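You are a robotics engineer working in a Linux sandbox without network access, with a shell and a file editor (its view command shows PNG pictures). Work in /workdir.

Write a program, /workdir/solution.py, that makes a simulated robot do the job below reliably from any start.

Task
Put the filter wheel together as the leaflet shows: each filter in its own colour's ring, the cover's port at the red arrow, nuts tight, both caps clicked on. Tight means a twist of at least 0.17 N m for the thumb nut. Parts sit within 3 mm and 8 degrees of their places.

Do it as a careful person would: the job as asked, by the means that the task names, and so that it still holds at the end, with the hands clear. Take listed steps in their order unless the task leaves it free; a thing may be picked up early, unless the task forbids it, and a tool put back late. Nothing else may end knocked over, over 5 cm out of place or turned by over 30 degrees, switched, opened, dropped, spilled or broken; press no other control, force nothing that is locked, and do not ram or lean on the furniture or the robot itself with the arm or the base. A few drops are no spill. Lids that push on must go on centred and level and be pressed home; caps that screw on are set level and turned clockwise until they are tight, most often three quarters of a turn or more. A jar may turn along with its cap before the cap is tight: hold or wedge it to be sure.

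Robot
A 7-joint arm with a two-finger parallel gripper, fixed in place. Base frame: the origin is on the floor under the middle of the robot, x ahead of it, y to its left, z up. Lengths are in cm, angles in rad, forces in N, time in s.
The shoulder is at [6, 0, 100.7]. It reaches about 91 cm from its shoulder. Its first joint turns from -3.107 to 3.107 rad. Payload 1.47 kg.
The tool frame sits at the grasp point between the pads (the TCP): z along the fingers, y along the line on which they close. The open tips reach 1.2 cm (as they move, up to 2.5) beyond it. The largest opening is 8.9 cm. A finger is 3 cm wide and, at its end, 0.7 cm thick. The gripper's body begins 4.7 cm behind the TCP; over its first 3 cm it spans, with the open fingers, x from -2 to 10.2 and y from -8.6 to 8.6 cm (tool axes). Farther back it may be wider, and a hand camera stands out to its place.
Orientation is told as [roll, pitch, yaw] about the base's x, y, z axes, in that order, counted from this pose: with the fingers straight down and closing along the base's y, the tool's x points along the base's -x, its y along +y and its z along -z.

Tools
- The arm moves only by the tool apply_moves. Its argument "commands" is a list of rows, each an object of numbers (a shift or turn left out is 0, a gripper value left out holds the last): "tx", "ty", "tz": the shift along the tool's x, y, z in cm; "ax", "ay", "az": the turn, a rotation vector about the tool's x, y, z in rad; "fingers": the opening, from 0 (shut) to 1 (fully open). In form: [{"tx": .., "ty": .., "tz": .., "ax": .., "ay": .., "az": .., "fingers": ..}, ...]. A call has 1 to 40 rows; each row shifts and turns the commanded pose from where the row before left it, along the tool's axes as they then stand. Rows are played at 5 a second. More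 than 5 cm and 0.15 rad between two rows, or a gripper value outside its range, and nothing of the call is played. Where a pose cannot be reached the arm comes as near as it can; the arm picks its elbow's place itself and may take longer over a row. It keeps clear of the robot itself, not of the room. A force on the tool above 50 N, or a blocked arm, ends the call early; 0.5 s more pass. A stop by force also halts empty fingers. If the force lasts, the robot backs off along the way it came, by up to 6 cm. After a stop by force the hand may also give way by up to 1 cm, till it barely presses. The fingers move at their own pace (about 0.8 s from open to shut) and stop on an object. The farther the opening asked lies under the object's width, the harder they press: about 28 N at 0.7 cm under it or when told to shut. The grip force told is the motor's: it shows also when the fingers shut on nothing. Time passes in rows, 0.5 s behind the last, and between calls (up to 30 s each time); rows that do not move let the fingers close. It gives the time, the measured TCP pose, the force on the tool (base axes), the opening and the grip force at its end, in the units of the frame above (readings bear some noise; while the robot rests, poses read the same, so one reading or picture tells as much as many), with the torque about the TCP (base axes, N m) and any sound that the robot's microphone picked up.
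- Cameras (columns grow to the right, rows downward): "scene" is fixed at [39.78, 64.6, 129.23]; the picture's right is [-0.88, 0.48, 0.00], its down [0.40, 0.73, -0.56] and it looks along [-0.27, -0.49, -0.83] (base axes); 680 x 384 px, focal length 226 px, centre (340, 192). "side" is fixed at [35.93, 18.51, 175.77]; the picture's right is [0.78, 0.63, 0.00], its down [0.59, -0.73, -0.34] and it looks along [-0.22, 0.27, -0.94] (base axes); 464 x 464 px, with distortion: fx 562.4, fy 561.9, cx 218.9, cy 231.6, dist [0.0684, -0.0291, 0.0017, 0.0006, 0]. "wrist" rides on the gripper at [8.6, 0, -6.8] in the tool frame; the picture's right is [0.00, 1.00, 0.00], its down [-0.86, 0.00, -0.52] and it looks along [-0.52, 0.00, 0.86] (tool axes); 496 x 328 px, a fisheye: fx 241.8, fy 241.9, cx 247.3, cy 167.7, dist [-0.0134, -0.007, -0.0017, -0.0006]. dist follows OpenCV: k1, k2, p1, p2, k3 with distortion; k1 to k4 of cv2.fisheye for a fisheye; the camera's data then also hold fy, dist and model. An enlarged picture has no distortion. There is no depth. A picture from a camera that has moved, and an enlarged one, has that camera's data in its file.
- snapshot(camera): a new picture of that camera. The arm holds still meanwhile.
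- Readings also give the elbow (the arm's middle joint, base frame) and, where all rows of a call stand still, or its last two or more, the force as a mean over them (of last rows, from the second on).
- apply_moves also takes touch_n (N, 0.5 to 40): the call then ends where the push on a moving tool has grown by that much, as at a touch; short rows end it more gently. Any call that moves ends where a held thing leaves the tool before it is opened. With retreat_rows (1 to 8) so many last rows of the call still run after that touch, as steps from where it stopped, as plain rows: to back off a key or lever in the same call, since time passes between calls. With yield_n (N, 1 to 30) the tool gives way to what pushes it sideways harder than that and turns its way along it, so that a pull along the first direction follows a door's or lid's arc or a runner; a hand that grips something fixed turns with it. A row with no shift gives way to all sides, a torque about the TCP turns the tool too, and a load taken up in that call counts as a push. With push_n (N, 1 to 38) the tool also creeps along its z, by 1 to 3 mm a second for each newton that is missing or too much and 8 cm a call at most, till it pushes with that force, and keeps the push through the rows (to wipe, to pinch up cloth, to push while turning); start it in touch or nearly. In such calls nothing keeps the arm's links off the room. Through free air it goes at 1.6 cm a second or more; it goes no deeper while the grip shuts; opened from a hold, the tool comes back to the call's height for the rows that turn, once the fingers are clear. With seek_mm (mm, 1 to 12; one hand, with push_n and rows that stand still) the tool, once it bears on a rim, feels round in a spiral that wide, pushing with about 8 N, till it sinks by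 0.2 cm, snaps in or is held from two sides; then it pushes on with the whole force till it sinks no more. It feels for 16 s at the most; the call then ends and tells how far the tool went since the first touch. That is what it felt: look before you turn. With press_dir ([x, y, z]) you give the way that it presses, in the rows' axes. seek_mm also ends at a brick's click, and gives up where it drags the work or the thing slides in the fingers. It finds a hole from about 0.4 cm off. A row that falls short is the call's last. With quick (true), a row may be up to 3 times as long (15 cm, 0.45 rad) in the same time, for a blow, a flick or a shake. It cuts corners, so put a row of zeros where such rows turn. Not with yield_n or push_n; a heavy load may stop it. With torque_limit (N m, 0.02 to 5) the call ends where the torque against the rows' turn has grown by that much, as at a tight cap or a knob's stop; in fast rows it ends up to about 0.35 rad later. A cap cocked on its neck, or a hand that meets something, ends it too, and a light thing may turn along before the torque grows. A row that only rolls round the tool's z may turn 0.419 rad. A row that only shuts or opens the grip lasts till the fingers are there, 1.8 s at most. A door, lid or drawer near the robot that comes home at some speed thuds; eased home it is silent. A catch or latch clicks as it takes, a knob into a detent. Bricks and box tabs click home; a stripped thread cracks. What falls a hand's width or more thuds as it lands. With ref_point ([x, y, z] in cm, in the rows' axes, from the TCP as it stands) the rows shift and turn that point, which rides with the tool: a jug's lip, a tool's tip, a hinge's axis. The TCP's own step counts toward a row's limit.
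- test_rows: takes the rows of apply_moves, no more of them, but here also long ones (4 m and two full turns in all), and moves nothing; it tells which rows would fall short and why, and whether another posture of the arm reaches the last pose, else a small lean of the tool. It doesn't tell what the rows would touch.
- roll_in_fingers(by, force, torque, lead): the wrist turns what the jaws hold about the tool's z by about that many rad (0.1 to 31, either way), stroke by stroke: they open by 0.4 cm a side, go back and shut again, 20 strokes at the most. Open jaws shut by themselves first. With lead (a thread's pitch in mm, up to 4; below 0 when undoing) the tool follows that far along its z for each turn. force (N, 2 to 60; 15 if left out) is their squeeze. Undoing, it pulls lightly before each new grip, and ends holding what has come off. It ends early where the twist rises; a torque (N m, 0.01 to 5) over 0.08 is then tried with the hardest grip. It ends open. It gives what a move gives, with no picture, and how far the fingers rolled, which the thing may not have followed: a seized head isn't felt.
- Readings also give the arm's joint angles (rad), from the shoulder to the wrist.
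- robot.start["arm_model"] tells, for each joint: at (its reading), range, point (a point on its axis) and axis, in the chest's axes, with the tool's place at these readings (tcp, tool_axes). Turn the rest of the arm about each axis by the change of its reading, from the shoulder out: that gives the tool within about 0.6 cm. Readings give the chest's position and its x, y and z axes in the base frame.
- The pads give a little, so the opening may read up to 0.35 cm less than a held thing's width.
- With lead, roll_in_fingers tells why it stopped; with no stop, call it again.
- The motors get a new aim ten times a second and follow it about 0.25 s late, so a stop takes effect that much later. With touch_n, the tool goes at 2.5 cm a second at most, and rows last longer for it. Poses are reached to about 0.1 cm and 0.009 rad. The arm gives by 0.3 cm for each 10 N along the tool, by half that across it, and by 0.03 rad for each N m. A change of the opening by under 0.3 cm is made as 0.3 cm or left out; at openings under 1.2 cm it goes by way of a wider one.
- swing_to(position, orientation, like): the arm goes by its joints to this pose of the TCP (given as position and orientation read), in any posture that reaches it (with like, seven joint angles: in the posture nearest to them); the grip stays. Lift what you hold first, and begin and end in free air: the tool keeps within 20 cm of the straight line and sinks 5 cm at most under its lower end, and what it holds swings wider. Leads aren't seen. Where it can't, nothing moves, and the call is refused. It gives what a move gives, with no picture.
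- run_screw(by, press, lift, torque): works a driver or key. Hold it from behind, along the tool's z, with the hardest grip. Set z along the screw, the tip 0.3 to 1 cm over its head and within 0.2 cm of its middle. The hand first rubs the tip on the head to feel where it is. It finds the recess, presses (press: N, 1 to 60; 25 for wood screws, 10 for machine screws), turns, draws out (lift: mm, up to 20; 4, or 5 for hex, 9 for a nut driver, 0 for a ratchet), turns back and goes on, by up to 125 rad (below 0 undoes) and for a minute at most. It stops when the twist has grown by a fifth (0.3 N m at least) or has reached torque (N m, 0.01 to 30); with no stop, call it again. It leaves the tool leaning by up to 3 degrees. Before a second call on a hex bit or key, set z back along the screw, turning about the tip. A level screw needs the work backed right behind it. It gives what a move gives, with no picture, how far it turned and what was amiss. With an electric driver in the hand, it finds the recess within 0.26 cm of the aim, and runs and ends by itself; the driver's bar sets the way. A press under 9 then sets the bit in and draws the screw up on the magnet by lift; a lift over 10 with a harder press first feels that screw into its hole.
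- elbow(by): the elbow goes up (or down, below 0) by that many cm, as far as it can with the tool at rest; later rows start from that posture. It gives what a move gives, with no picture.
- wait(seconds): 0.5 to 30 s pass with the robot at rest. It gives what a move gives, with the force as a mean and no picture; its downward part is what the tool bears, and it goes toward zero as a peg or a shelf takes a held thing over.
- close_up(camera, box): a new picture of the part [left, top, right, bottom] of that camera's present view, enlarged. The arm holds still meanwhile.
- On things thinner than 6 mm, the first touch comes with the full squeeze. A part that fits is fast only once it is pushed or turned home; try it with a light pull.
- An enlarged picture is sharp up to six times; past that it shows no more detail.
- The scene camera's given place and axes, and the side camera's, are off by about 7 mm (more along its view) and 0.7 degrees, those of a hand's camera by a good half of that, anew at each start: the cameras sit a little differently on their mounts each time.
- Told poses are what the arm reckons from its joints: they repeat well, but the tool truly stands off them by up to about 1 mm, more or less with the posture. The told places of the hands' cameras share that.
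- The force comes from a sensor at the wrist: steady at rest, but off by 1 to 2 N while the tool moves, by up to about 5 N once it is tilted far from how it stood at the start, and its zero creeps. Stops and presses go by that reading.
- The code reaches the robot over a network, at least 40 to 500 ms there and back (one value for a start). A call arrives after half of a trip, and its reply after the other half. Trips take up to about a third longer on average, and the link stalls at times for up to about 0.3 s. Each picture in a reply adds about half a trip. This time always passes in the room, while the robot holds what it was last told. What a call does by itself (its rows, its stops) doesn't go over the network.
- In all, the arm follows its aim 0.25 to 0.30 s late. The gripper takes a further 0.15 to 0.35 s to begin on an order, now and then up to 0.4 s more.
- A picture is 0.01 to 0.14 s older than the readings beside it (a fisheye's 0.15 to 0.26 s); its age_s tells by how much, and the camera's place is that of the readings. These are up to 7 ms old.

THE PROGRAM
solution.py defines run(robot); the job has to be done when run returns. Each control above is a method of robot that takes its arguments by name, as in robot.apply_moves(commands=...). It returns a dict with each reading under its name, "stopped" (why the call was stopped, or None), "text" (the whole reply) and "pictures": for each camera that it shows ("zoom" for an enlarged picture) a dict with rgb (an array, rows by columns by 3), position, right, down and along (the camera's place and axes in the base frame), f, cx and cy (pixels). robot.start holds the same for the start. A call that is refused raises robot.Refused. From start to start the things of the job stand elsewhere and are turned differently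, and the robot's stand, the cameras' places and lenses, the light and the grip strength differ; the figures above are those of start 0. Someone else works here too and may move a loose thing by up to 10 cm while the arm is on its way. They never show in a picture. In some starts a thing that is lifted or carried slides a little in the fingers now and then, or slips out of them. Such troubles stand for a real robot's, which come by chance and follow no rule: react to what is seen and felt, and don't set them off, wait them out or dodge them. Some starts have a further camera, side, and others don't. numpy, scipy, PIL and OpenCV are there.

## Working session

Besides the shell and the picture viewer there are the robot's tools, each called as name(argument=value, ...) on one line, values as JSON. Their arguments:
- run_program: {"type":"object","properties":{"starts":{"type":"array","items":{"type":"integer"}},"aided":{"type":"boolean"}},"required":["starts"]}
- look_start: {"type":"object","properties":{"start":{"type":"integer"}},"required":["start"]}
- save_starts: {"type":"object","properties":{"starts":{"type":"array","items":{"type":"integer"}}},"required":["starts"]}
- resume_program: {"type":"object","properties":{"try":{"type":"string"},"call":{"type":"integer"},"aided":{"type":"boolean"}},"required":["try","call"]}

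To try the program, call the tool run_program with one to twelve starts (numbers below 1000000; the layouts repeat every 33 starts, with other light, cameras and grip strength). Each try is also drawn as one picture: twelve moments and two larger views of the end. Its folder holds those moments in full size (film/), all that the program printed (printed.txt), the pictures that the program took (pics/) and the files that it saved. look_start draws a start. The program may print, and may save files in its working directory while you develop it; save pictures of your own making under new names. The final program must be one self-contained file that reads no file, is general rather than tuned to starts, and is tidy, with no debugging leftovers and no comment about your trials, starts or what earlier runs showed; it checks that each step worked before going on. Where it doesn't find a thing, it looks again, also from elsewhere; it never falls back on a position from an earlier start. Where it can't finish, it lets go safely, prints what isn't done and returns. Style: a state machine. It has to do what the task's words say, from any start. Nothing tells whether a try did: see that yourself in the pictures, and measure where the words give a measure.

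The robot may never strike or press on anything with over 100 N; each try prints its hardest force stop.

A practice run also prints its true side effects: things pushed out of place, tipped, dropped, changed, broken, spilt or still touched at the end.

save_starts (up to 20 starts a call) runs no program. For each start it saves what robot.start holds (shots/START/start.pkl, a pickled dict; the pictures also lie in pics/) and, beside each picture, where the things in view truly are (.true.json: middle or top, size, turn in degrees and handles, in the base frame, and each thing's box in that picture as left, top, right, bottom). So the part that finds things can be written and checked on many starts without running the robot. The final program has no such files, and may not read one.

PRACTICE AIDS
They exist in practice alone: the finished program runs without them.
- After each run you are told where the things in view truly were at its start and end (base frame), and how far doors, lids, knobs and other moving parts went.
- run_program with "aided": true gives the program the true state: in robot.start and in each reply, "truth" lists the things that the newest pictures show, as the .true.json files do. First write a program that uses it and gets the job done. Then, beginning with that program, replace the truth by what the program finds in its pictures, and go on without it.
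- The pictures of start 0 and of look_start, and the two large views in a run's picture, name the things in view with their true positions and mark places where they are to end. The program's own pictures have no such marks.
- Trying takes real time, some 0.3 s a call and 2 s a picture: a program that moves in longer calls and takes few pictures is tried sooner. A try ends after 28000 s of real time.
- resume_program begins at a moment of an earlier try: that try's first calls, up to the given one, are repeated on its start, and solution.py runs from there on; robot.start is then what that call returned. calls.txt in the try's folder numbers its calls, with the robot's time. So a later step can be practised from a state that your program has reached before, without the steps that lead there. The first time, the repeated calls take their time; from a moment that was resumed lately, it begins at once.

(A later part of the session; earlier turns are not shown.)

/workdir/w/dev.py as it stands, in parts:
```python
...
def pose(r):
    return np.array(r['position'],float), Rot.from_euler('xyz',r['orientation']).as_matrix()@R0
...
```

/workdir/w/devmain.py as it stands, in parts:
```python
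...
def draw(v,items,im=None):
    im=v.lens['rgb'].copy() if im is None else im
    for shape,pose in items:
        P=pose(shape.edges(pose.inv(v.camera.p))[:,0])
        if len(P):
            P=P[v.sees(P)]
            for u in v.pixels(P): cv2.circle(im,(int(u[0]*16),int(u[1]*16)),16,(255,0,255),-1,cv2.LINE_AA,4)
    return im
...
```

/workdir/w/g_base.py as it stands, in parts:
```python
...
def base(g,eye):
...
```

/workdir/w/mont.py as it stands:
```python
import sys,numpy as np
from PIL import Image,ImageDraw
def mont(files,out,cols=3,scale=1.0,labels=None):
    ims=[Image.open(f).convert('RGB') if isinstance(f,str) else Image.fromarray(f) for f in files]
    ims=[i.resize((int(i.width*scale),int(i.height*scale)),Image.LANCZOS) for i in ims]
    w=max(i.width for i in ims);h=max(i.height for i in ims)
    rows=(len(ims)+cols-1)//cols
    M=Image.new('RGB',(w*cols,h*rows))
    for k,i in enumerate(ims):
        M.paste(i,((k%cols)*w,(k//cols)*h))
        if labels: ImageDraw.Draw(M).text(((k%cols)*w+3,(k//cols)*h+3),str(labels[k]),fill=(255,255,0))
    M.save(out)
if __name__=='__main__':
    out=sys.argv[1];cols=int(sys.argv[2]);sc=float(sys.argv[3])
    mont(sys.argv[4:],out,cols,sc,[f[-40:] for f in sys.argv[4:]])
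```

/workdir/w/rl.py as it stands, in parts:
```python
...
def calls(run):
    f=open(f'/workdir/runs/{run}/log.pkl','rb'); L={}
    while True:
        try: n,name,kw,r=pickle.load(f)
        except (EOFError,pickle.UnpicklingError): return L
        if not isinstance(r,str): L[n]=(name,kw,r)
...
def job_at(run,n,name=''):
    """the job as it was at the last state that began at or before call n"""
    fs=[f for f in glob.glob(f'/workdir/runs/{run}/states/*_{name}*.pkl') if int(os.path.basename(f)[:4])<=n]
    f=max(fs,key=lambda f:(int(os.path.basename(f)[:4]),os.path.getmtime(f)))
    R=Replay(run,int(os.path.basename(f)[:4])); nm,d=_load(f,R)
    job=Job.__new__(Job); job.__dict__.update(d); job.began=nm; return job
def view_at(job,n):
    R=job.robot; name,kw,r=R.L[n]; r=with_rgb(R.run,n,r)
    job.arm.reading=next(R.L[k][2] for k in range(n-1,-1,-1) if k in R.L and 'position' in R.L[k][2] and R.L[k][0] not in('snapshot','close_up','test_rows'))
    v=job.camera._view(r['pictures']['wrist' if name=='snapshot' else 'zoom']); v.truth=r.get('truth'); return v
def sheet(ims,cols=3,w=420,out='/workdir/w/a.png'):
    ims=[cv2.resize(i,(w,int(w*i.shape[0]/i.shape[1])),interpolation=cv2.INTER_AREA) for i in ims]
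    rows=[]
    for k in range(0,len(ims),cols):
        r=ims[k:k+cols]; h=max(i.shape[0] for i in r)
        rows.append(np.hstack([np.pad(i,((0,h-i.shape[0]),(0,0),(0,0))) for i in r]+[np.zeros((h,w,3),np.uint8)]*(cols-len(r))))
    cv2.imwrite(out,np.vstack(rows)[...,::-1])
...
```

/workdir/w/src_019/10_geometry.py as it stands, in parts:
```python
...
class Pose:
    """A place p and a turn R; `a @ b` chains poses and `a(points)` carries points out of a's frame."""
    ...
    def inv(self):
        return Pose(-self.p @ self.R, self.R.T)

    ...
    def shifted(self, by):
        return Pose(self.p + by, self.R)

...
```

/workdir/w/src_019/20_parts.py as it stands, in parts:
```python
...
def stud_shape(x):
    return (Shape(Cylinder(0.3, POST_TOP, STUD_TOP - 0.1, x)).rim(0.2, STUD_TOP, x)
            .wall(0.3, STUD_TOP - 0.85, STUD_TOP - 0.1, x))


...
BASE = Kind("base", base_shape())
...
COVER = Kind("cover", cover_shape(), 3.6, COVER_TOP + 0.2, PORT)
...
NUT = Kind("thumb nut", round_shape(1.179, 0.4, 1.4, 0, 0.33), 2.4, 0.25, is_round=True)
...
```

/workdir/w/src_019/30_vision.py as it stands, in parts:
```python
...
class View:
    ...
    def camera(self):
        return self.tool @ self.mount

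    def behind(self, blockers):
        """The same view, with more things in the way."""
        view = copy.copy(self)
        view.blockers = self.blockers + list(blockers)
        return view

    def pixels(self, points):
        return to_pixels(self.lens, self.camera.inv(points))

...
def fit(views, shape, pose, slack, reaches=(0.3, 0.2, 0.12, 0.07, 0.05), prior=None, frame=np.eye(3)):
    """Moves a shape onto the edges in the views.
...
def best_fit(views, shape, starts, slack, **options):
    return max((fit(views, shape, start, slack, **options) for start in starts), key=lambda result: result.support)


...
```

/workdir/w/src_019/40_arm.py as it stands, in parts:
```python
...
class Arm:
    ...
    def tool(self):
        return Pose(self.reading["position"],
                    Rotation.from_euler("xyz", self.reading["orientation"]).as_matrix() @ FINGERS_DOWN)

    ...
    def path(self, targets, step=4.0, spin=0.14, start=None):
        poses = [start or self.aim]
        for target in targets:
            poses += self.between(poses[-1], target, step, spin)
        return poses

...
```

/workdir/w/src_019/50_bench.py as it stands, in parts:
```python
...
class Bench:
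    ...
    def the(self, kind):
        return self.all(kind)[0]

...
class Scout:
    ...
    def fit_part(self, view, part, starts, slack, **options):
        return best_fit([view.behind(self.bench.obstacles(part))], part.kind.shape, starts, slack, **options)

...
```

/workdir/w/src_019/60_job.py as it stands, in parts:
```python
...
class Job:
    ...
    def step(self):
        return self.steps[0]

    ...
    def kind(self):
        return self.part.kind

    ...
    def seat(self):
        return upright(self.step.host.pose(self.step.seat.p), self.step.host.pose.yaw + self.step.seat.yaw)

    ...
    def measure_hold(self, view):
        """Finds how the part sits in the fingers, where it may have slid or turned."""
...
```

View /workdir/w/a.png

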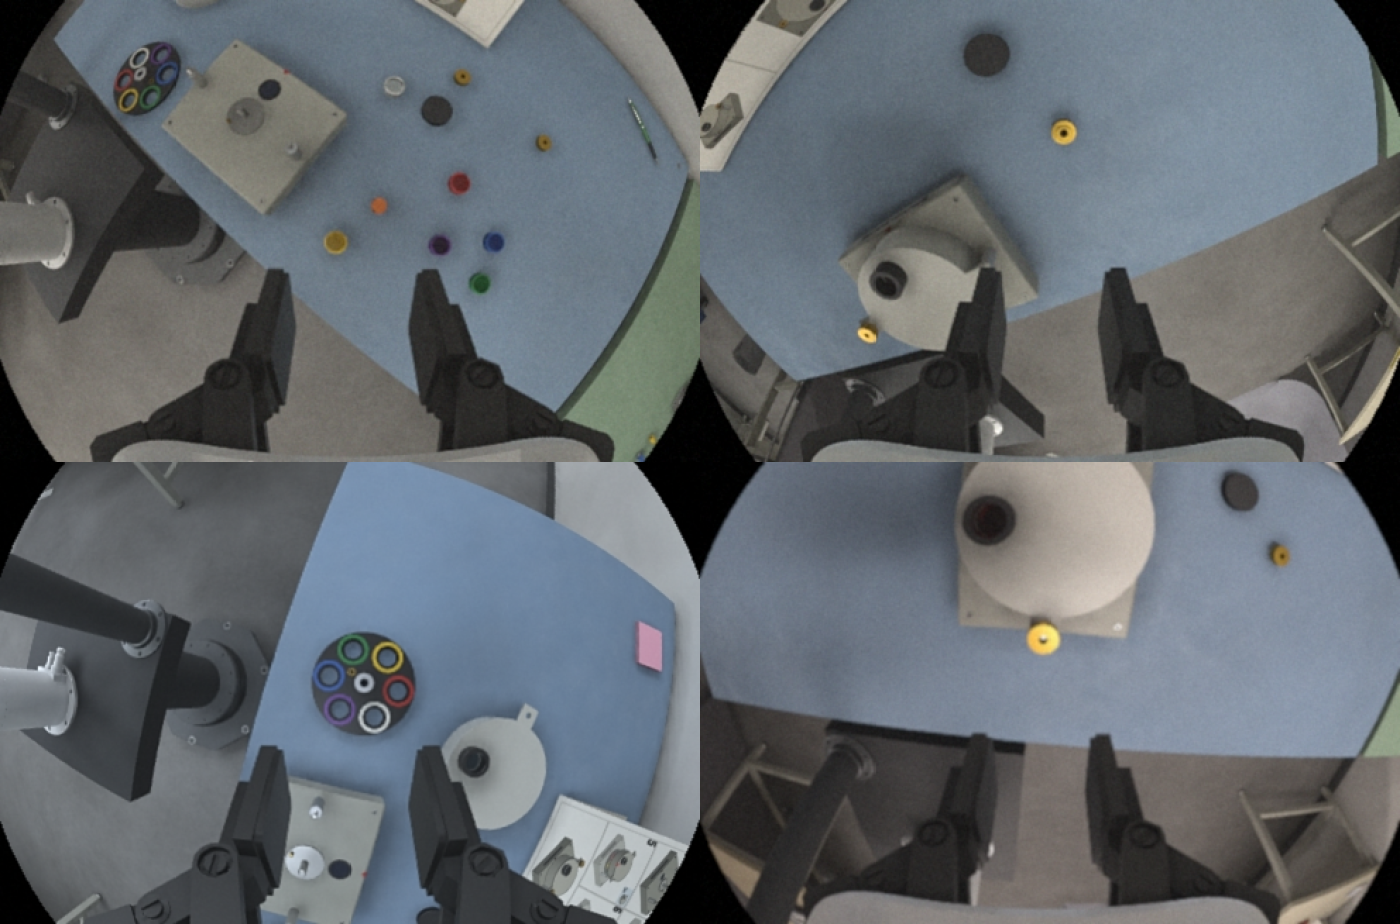

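```bash
cd /workdir; cat > w/t1.py <<'E'
exec(open('/workdir/w/rl.py').read())
L=calls('019_start0'); m=L[0][2]['arm_model']
T=Pose(m['tcp'],np.array(m['tool_axes']).T)
for p,a,r in zip(m['point'],m['axis'],m['range']): print(T.inv(p),np.array(a)@T.R,r)
a=cv2.imread('/workdir/start0/pics/000_scene.png')
print(sorted(os.listdir('/workdir/runs/019_start23/film')))
E
python3 w/t1.py
```

```text
[ 34.61 -20.88   4.43] [ 0. -0. -1.] [-3.05433, 3.05433]
[ 34.61 -20.88   4.43] [ 0.8  0.6 -0. ] [-2.02458, 2.05949]
[ 39.3  -27.19 -23.79] [ 0.16 -0.22 -0.96] [-3.05433, 3.05433]
[ 35.05 -24.4  -25.13] [ 0.57  0.82 -0.09] [-0.05236, 3.15905]
[  6.17  -4.44 -24.68] [-0.79  0.57  0.23] [-3.05433, 3.05433]
[  6.17  -4.44 -24.68] [0.58 0.81 0.  ] [-1.65806, 3.10669]
[  0.    -0.   -14.98] [0. 0. 1.] [-3.05433, 3.05433]
['00_0s.png', '01_38s.png', '02_68s.png', '03_107s.png', '04_156s.png', '05_218s.png', '06_274s.png', '07_379s.png', '08_531s.png', '09_842s.png', '10_987s.png', '11_1125s.png']
```

View /workdir/runs/019_start23/film.png

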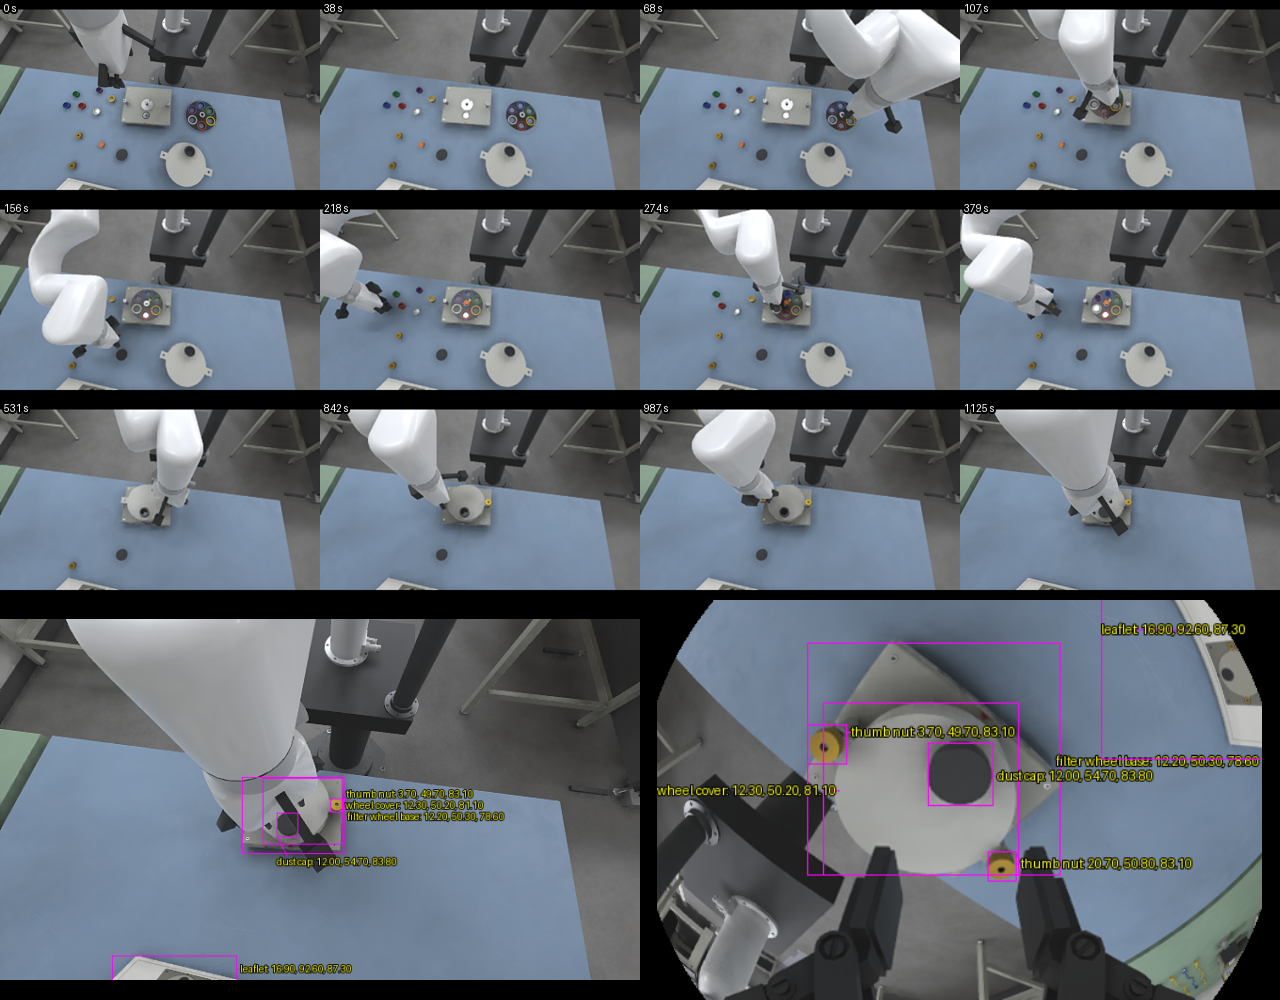

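```bash
cd /workdir; for s in 0 28 23 31; do echo "-- $s"; grep -E "roll_in|find_on_seat NUT|^== TIGHTEN" runs/019_start$s/trace.txt | sed -E 's/ j=\[[^]]*\]//; s/ o=\[[^]]*\]//; s/real.*calls [0-9]+s\)//; s/ F=\[[^]]*\]//; s/.force.: 15, //; s/, .lead.: 1.0//; s/yaw.*//; s/the twist at the wrist rose.*asked for/TWIST/; s/roll_in_fingers\[0\]//; s/ p=\[[0-9.]+, [0-9.]+,/ z=/; s/([0-9]\.[0-9]{2})[0-9]+/\1/g' | cut -c1-170 | paste -d' ' - | awk '/find_on/{printf "%s %s | ", $3, $NF; next}{print}' | cut -c1-200 | head -18; done
```

```text
-- 0
== TIGHTEN @256 [thumb nut 1] 
s=0.98 82.99] |   #260  {'by': 31.0, 'torque': 0.25} t=520.9 z= 85.41] w=3.56/0.1 ['fingers rolled: 16.58', 'strokes: 6'] (101s)
s=0.98 82.74] |   #264  {'by': 24.11, 'torque': 0.25} t=584.5 z= 85.33] w=3.56/0.1 ['fingers rolled: 15.70', 'strokes: 6'] (118s)
s=0.98 82.48] |   #268  {'by': 8.22, 'torque': 0.25} t=610.3 z= 85.18] w=3.56/0.1 ['fingers rolled: 1.46', 'strokes: 3', 'stopped: TWIST'] (39s)
s=0.97 82.49] |   #274  {'by': 8.48, 'torque': 0.25} t=639.8 z= 85.21] w=3.56/0.0 ['fingers rolled: 1.08', 'strokes: 3', 'stopped: TWIST'] (44s)
s=0.98 82.56] | == TIGHTEN @313 [thumb nut 2] 
s=0.96 83.08] |   #317  {'by': 31.0, 'torque': 0.25} t=782.4 z= 85.55] w=3.56/0.0 ['fingers rolled: 16.58', 'strokes: 6'] (88s)
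s=0.97 82.74] |   #321  {'by': 24.20, 'torque': 0.25} t=846.3 z= 85.2] w=3.56/0.0 ['fingers rolled: 15.70', 'strokes: 6'] (124s)
s=0.97 ] |   #325  {'by': 9.21, 'torque': 0.25} t=925.5 z= 85.14] w=3.56/0.1 ['fingers rolled: 7.26', 'strokes: 10'] (136s)
s=0.96 ] |   #330  {'by': 15.22, 'torque': 0.21} t=942.1 z= 85.34] w=3.56/0.0 ['fingers rolled: 0.01', 'strokes: 2', 'stopped: TWIST'] (26s)
s=0.96 ] |   #334  {'by': 15.26, 'torque': 0.21} t=957.4 z= 85.34] w=3.56/0.1 ['fingers rolled: 0.01', 'strokes: 2', 'stopped: TWIST'] (26s)
s=0.95 82.59] | 
-- 28
== TIGHTEN @240 [thumb nut 1] 
s=0.97 83.09] |   #244  {'by': 31.0, 'torque': 0.25} t=565.0 z= 85.67] w=3.6/0.1 ['fingers rolled: 16.58', 'strokes: 6'] (97s)
s=0.95 ] |   #248  {'by': 25.76, 'torque': 0.25} t=631.7 z= 85.32] w=3.6/0.0 ['fingers rolled: 15.70', 'strokes: 6'] (118s)
s=0.93 82.53] |   #252  {'by': 8.74, 'torque': 0.25} t=659.2 z= 85.2] w=3.64/0.1 ['fingers rolled: 1.48', 'strokes: 3', 'stopped: TWIST'] (40s)
s=0.95 82.57] |   #256  {'by': 11.27, 'torque': 0.25} t=675.7 z= 85.29] w=3.55/0.0 ['fingers rolled: 0.01', 'strokes: 2', 'stopped: TWIST'] (26s)
s=0.96 82.59] | == TIGHTEN @280 [thumb nut 2] 
s=0.98 83.15] |   #286  {'by': 31.0, 'torque': 0.25} t=802.1 z= 85.79] w=3.6/0.1 ['fingers rolled: 16.58', 'strokes: 6'] (80s)
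s=0.97 82.86] |   #291  {'by': 29.38, 'torque': 0.25} t=871.6 z= 85.35] w=3.6/0.0 ['fingers rolled: 15.70', 'strokes: 6'] (125s)
s=0.97 ] |   #295  {'by': 13.22, 'torque': 0.25} t=900.4 z= 85.32] w=3.64/0.2 ['fingers rolled: 1.48', 'strokes: 3', 'stopped: TWIST'] (43s)
s=0.92 82.65] |   #299  {'by': 16.03, 'torque': 0.25} t=936.6 z= 85.36] w=3.55/0.1 ['fingers rolled: 1.03', 'strokes: 4', 'stopped: TWIST'] (59s)
s=0.98 82.53] | 
-- 23
== TIGHTEN @302 [thumb nut 1] 
s=0.97 83.12] |   #307  {'by': 31.0, 'torque': 0.25} t=603.2 z= 85.68] w=3.56/0.1 ['fingers rolled: 16.58', 'strokes: 6'] (110s)
s=0.94 ] |   #311  {'by': 24.66, 'torque': 0.25} t=666.7 z= 85.3] w=3.56/0.1 ['fingers rolled: 15.70', 'strokes: 6'] (119s)
s=0.95 82.58] |   #315  {'by': 10.45, 'torque': 0.25} t=692.6 z= 85.26] w=3.56/0.1 ['fingers rolled: 1.46', 'strokes: 3', 'stopped: TWIST'] (46s)
s=0.95 82.62] |   #320  {'by': 13.29, 'torque': 0.25} t=757.0 z= 85.14] w=3.56/0.0 ['fingers rolled: 8.70', 'strokes: 7'] (93s)
s=0.98 82.63] |   #324  {'by': 13.68, 'torque': 0.21} t=772.3 z= 85.38] w=3.56/0.1 ['fingers rolled: 0.01', 'strokes: 2', 'stopped: TWIST'] (18s)
s=0.97 82.65] |   #328  {'by': 14.85, 'torque': 0.21} t=787.5 z= 85.38] w=3.56/0.0 ['fingers rolled: 0.01', 'strokes: 2', 'stopped: TWIST'] (22s)
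s=0.96 82.62] | == TIGHTEN @368 [thumb nut 2] 
s=0.98 83.07] |   #372  {'by': 31.0, 'torque': 0.25} t=923.9 z= 85.55] w=3.56/0.1 ['fingers rolled: 16.58', 'strokes: 6'] (94s)
s=0.98 82.79] |   #376  {'by': 24.12, 'torque': 0.25} t=987.4 z= 85.24] w=3.56/0.1 ['fingers rolled: 15.88', 'strokes: 6'] (117s)
s=0.95 82.52] |   #380  {'by': 7.0, 'torque': 0.25} t=1025.1 z= 85.19] w=3.56/0.1 ['fingers rolled: 3.54', 'strokes: 4', 'stopped: TWIST'] (63s)
s=0.99 82.59] |   #384  {'by': 11.49, 'torque': 0.25} t=1065.6 z= 85.17] w=3.56/0.2 ['fingers rolled: 2.54', 'strokes: 6', 'stopped: TWIST'] (64s)
s=0.97 82.57] | 
-- 31
== TIGHTEN @500 [thumb nut 1] 
s=0.95 83.16] |   #504  {'by': 31.0, 'torque': 0.25} t=970.3 z= 85.68] w=3.56/0.0 ['fingers rolled: 16.58', 'strokes: 6'] (95s)
s=0.96 82.87] |   #508  {'by': 26.24, 'torque': 0.25} t=1034.5 z= 85.29] w=3.56/0.0 ['fingers rolled: 15.70', 'strokes: 6'] (111s)
s=0.97 82.63] |   #512  {'by': 11.15, 'torque': 0.25} t=1061.0 z= 85.31] w=3.56/0.1 ['fingers rolled: 1.46', 'strokes: 3', 'stopped: TWIST'] (48s)
s=0.94 82.65] |   #518  {'by': 12.32, 'torque': 0.25} t=1091.3 z= 85.38] w=3.56/0.1 ['fingers rolled: 1.08', 'strokes: 3', 'stopped: TWIST'] (43s)
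s=0.96 82.56] | 
```

```bash
cd /workdir; cat > w/t2.py <<'E'
exec(open('/workdir/w/rl.py').read())
for s in (0,2,28,23,8,31):
    run=f'019_start{s}'; L=calls(run); out=[]
    fs=sorted(glob.glob(f'/workdir/runs/{run}/states/*_align.pkl'))
    n0=int(os.path.basename(sorted(glob.glob(f'/workdir/runs/{run}/states/*_read_base.pkl'))[-1])[:4])
    job=job_at(run,int(os.path.basename(fs[0])[:4]),'align'); H=job.bench.height; base=job.bench.the(BASE)
    ms=[k for k in range(n0+1,n0+14) if L[k][0]=='close_up'][:6:3]
    for m in ms:
        v=view_at(job,m); r=fit([v],BASE.shape,base.pose,(1,1,1,0,0,.05)); out.append(f'base far {r.pose.p[2]-H:+.2f}/{r.support:.2f}')
    for f in fs:
        n=int(os.path.basename(f)[:4]); job=job_at(run,n,'align')
        if job.kind is COVER: continue
        mark=job.bench.the(COVER) if job.kind is NUT else job.step.host
        o=[]
        for m in [k for k in range(n+1,n+7) if L[k][0]=='close_up'][:2]:
            v=view_at(job,m); job.measure_hold(v); v=v.behind([(job.kind.shape,v.tool@job.hold)])
            r=job.scout.fit_part(v,mark,[mark.pose],(.3,.3,.3,0,0,.03),reaches=(.25,.15,.08,.05))
            o.append(f'{r.pose.p[2]-mark.pose.p[2]:+.2f}')
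        out.append(mark.kind.name[-4:]+' '+','.join(o))
    print(s,f'{H:.2f}',' | '.join(out))
E
python3 w/t2.py
```

```text
0 74.06 base far -0.07/0.95 | base far -0.03/0.87 | base -0.02,+0.02 | disc +0.08,+0.05 | disc +0.07,+0.09 | disc +0.06,+0.08 | disc +0.06,+0.08 | disc +0.05,+0.04 | disc +0.05,+0.02 | disc +0.01,+0.02 | over -0.05,-0.02 | over +0.28,-0.03 | over +0.05,-0.02
2 74.01 base far -0.11/0.90 | base far -0.11/0.87 | base -0.05,-0.01 | disc +0.03,+0.01 | disc +0.03,-0.01 | disc +0.02,+0.02 | disc +0.01,+0.02 | disc -0.02,-0.02 | disc +0.02,-0.01 | disc -0.00,+0.01 | over +0.29,+0.15
28 74.10 base far -0.06/0.96 | base far -0.07/0.87 | base +0.01,+0.02 | disc +0.08,+0.03 | disc +0.04,+0.04 | disc +0.04,+0.09 | disc +0.06,+0.08 | disc +0.01,+0.02 | disc +0.03,+0.06 | disc +0.04,+0.06 | over -0.04,-0.04 | over +0.32,+0.29 | over +0.06,+0.03
23 74.11 base far -0.06/0.97 | base far -0.04/0.92 | base +0.03,-0.01 | disc +0.05,+0.06 | disc +0.07,+0.01 | disc +0.03,+0.04 | disc +0.06,+0.02 | disc +0.04,+0.04 | disc +0.03,-0.00 | disc +0.06,+0.06 | disc +0.03,+0.05 | over +0.26,+0.30 | over +0.13,-0.04 | over +0.07,+0.05
8 74.19 base far +0.00/0.95 | base far -0.02/0.91 | base +0.06,+0.09 | disc +0.11,+0.10 | disc +0.09,+0.13 | disc +0.11,+0.19 | disc +0.07,+0.11 | disc +0.05,+0.07 | disc +0.09,+0.07 | disc +0.12,+0.14 | over +0.18,+0.33
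31 74.16 base far -0.05/0.92 | base far -0.07/0.90 | base +0.03,-0.01 | disc +0.06,+0.07 | disc +0.06,+0.04 | disc +0.04,+0.02 | disc +0.01,+0.01 | disc +0.03,+0.06 | disc +0.03,+0.07 | disc +0.06,+0.05 | disc +0.06,+0.01 | disc +0.07,+0.05 | disc -0.00,+0.02 | over +0.72,+0.71
```

```bash
cd /workdir; cat > w/t2.py <<'E'
exec(open('/workdir/w/rl.py').read())
ims=[]
for s in (2,28,8,31):
    run=f'019_start{s}'; L=calls(run)
    for f in sorted(glob.glob(f'/workdir/runs/{run}/states/*_align.pkl')):
        n=int(os.path.basename(f)[:4]); job=job_at(run,n,'align')
        if job.kind is not NUT: continue
        for m in [k for k in range(n+1,n+7) if L[k][0]=='close_up'][:2]:
            v=view_at(job,m); job.measure_hold(v); v=v.behind([(job.kind.shape,v.tool@job.hold)])
            ims.append(draw(v,[(COVER.shape,job.bench.the(COVER).pose),(stud_shape(job.step.seat.p[0]),job.bench.the(BASE).pose)]))
sheet([ims[i] for i in (0,1,4,5,6,7,8,9)],4,400)
E
python3 w/t2.py
```

```text
(no output)
```

View /workdir/w/a.png

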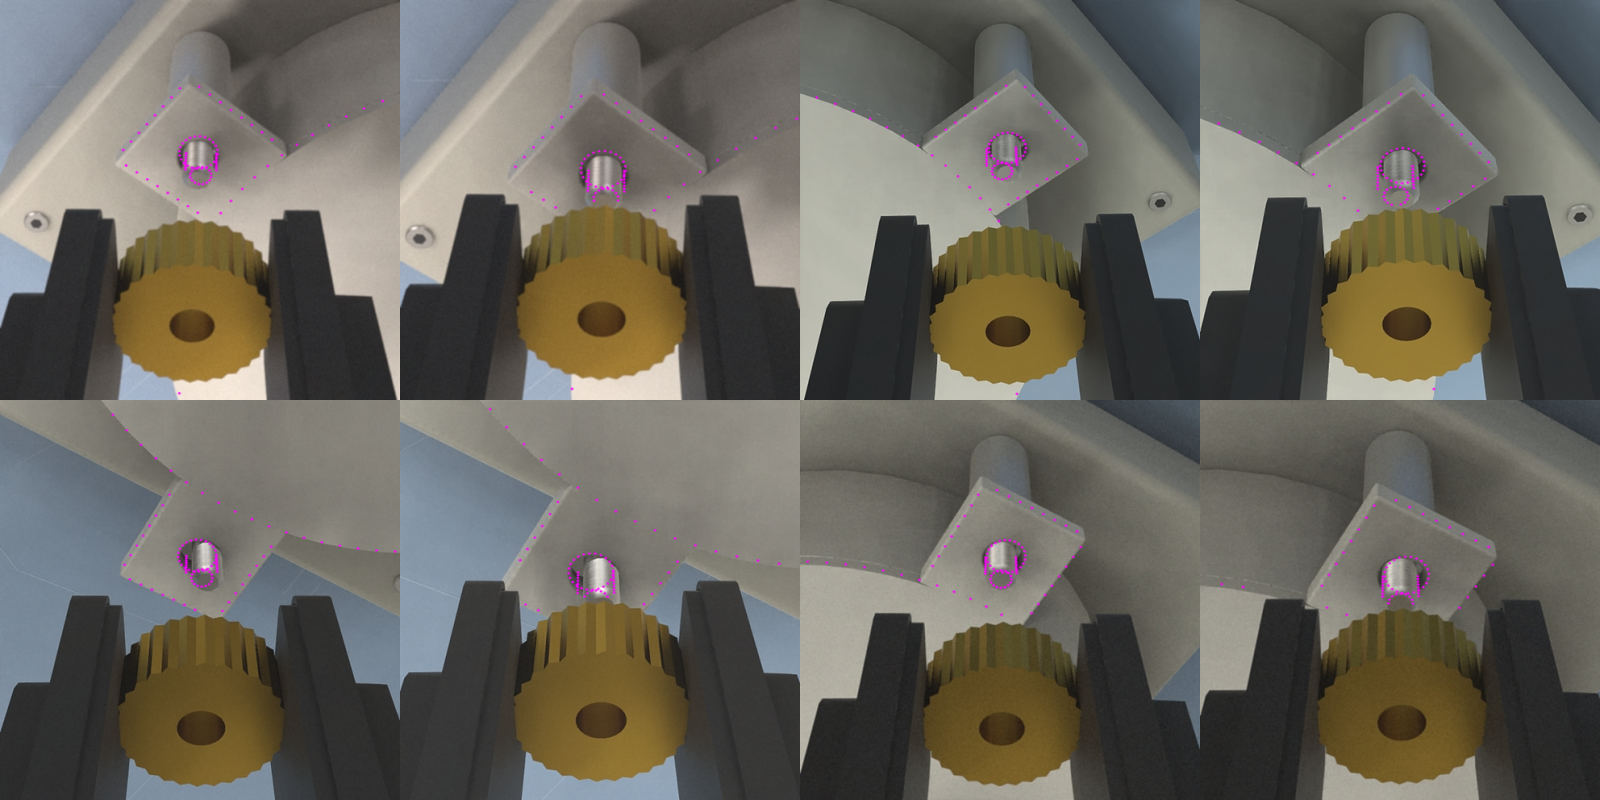

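```bash
cd /workdir; cat > w/t2.py <<'E'
exec(open('/workdir/w/rl.py').read())
ims=[];ims2=[]; keep=[]
for s in (0,2,28,23,8,31):
    run=f'019_start{s}'; L=calls(run)
    for f in sorted(glob.glob(f'/workdir/runs/{run}/states/*_align.pkl')):
        n=int(os.path.basename(f)[:4]); job=job_at(run,n,'align')
        if job.kind is not NUT: continue
        m=n+1
        v=view_at(job,m); job.measure_hold(v); v=v.behind([(job.kind.shape,v.tool@job.hold)])
        b=job.bench.the(BASE).pose; x=job.step.seat.p[0]
        c=v.pixels(b([[x,0,9.0]]))[0].astype(int); h=int(.7*v.lens['f']/np.linalg.norm(b([x,0,9.])-v.camera.p))
        ims.append(v.lens['rgb'][c[1]-h:c[1]+h,c[0]-h:c[0]+h]); print(s,m,h,v.lens['rgb'].shape)
sheet([cv2.resize(i,(300,300),interpolation=cv2.INTER_CUBIC) for i in ims],5,300)
E
python3 w/t2.py
```

```text
0 244 43 (496, 496, 3)
0 301 43 (496, 496, 3)
2 242 44 (496, 496, 3)
28 228 43 (496, 496, 3)
28 268 43 (496, 496, 3)
23 291 44 (496, 496, 3)
23 356 43 (496, 496, 3)
8 269 44 (496, 496, 3)
31 489 44 (496, 496, 3)
```

View /workdir/w/a.png

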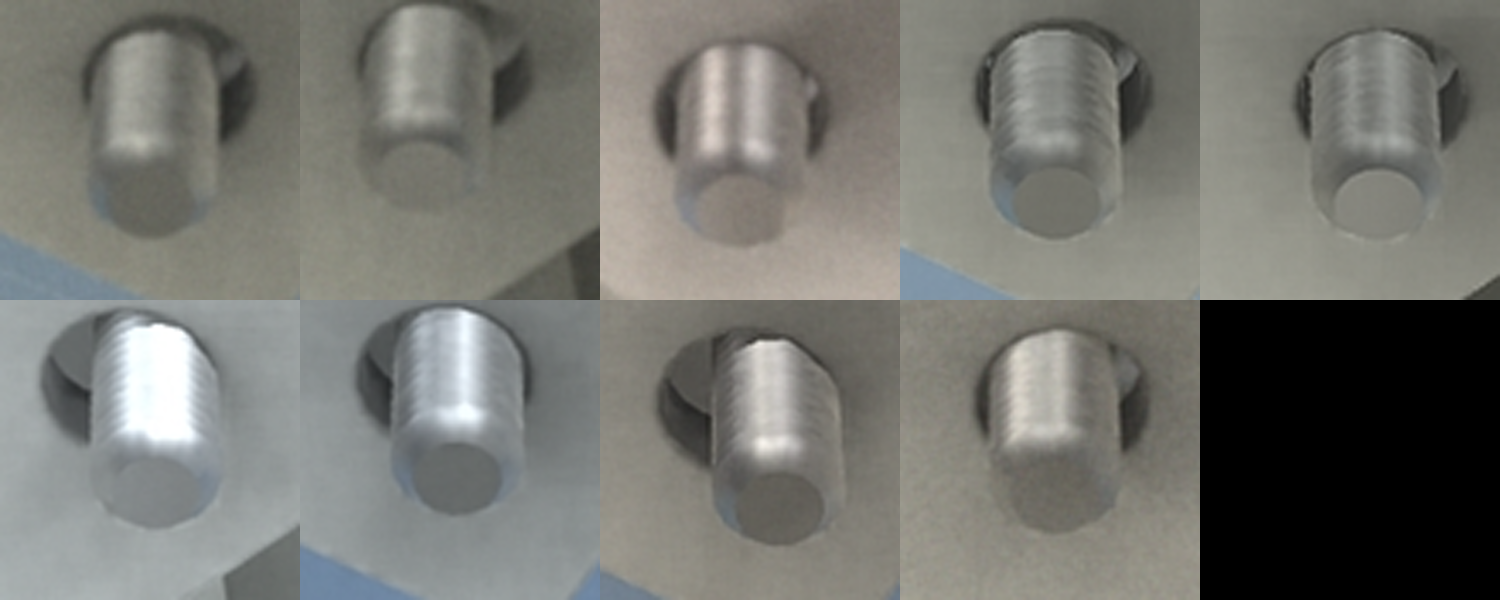

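```bash
cd /workdir; cat > w/t2.py <<'E'
exec(open('/workdir/w/rl.py').read())
for s in (0,2,28,23,8,31):
    run=f'019_start{s}'; L=calls(run)
    fs=sorted(glob.glob(f'/workdir/runs/{run}/states/*_align.pkl'))
    b0=None
    for f in fs:
        n=int(os.path.basename(f)[:4]); job=job_at(run,n,'align')
        if job.kind is COVER: b0=job.bench.the(BASE).pose
        if job.kind is not NUT: continue
        x=job.step.seat.p[0]; v=view_at(job,n+1); job.measure_hold(v); v=v.behind([(job.kind.shape,v.tool@job.hold)]); R=v.tool.R
        hold=job.hold.p.copy()
        # ground truth: nut on the stud, several yaws
        nt=next(int(os.path.basename(g)[:4]) for g in sorted(glob.glob(f'/workdir/runs/{run}/states/*_tighten.pkl')) if int(os.path.basename(g)[:4])>n)
        P=[]; k=nt+1
        while k in L and len(P)<5 and L[k][0]!='test_rows':
            if L[k][0]=='close_up':
                u=view_at(job,k); seat=b0@Pose((x,0,8.4))
                r=best_fit([u],NUT.shape,[seat.shifted([a,b,c]) for a in(-.25,0,.25) for b in(-.25,0,.25) for c in (0,.3,.6)],(.3,.3,.3,.01,.01,0),reaches=(.3,.2,.12,.08,.05))
                P.append(r.pose.p); 
            k+=1
        P=np.array(P); gt=P.mean(0); prior=b0([x,0,8.4])
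        starts=[b0.shifted([a,b,0]) for a in(-.1,0,.1) for b in(-.1,0,.1)]
        o=[]
        for sl in (.05,.1):
            r=best_fit([v],stud_shape(x),starts,(sl,sl,.01,0,0,0),reaches=(.1,.07,.05),prior=b0); o.append(f"{((r.pose([x,0,8.4])-gt)@R)[:2]} s={r.support:.2f}")
        print(s,n,'prior err',((prior-gt)@R)[:2],'stud err',*o,'gt sd',P[:,:2].std(0),'lastz',round(P[-1,2]-prior[2],2),'hold',hold)
E
python3 w/t2.py
```

```text
0 243 prior err [-0.    0.04] stud err [-0.05  0.03] s=0.75 [-0.05  0.03] s=0.75 gt sd [0.04 0.03] lastz 0.09 hold [0.01 0.   2.8 ]
0 300 prior err [-0.08  0.09] stud err [-0.05  0.02] s=0.75 [-0.08  0.01] s=0.84 gt sd [0.02 0.04] lastz 0.13 hold [-0.    0.    2.87]
2 241 prior err [-0.02  0.1 ] stud err [-0.14  0.04] s=0.84 [-0.14  0.04] s=0.84 gt sd [0.04 0.05] lastz 0.11 hold [-0.04 -0.01  2.93]
28 227 prior err [0.01 0.08] stud err [-0.05  0.08] s=0.88 [-0.05  0.08] s=0.88 gt sd [0.03 0.02] lastz 0.12 hold [0.04 0.01 2.82]
28 267 prior err [ 0.02 -0.01] stud err [-0.09  0.08] s=0.97 [-0.1   0.08] s=0.94 gt sd [0.05 0.04] lastz 0.11 hold [-0.07  0.01  2.83]
23 290 prior err [-0.03  0.02] stud err [ 0.03 -0.08] s=0.59 [ 0.05 -0.09] s=0.62 gt sd [0.01 0.03] lastz 0.09 hold [0.03 0.01 2.81]
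23 355 prior err [-0.06  0.04] stud err [-0.05  0.07] s=0.91 [-0.05  0.07] s=0.91 gt sd [0.02 0.04] lastz 0.05 hold [0.03 0.01 2.74]
8 268 prior err [-0.03  0.27] stud err [-0.13  0.38] s=0.94 [-0.13  0.38] s=0.94 gt sd [0. 0.] lastz 0.72 hold [ 0.08 -0.02  2.43]
31 488 prior err [-0.01  0.05] stud err [-0.06  0.06] s=0.78 [0.05 0.04] s=0.78 gt sd [0.03 0.05] lastz 0.07 hold [-0.02  0.01  2.82]
```

```bash
cd /workdir; ls; ls src w; wc -l src/*
```

```text
__pycache__
main.py
pics
runs
shots
solution.py
src
start0
w
src:
10_geometry.py
20_parts.py
30_vision.py
40_arm.py
50_bench.py
60_job.py

w:
__pycache__
a.png
b0.pkl
build.sh
c1.py
c2.py
c3.py
c4.py
c5.py
dev.py
dev.sh
devmain.py
exp.py
f1.py
g_all.py
g_b2.py
g_base.py
g_disc.py
geo.py
harness.py
load.py
m0.pkl
m1.pkl
mont.py
rl.py
s1.py
s2.py
s3.py
src_018
src_019
sum.py
t1.py
t2.py
t3.py
t4.py
tail.py
tr.py
viewlog.py
  218 src/10_geometry.py
  142 src/20_parts.py
  284 src/30_vision.py
  183 src/40_arm.py
  273 src/50_bench.py
  524 src/60_job.py
 1624 total
```

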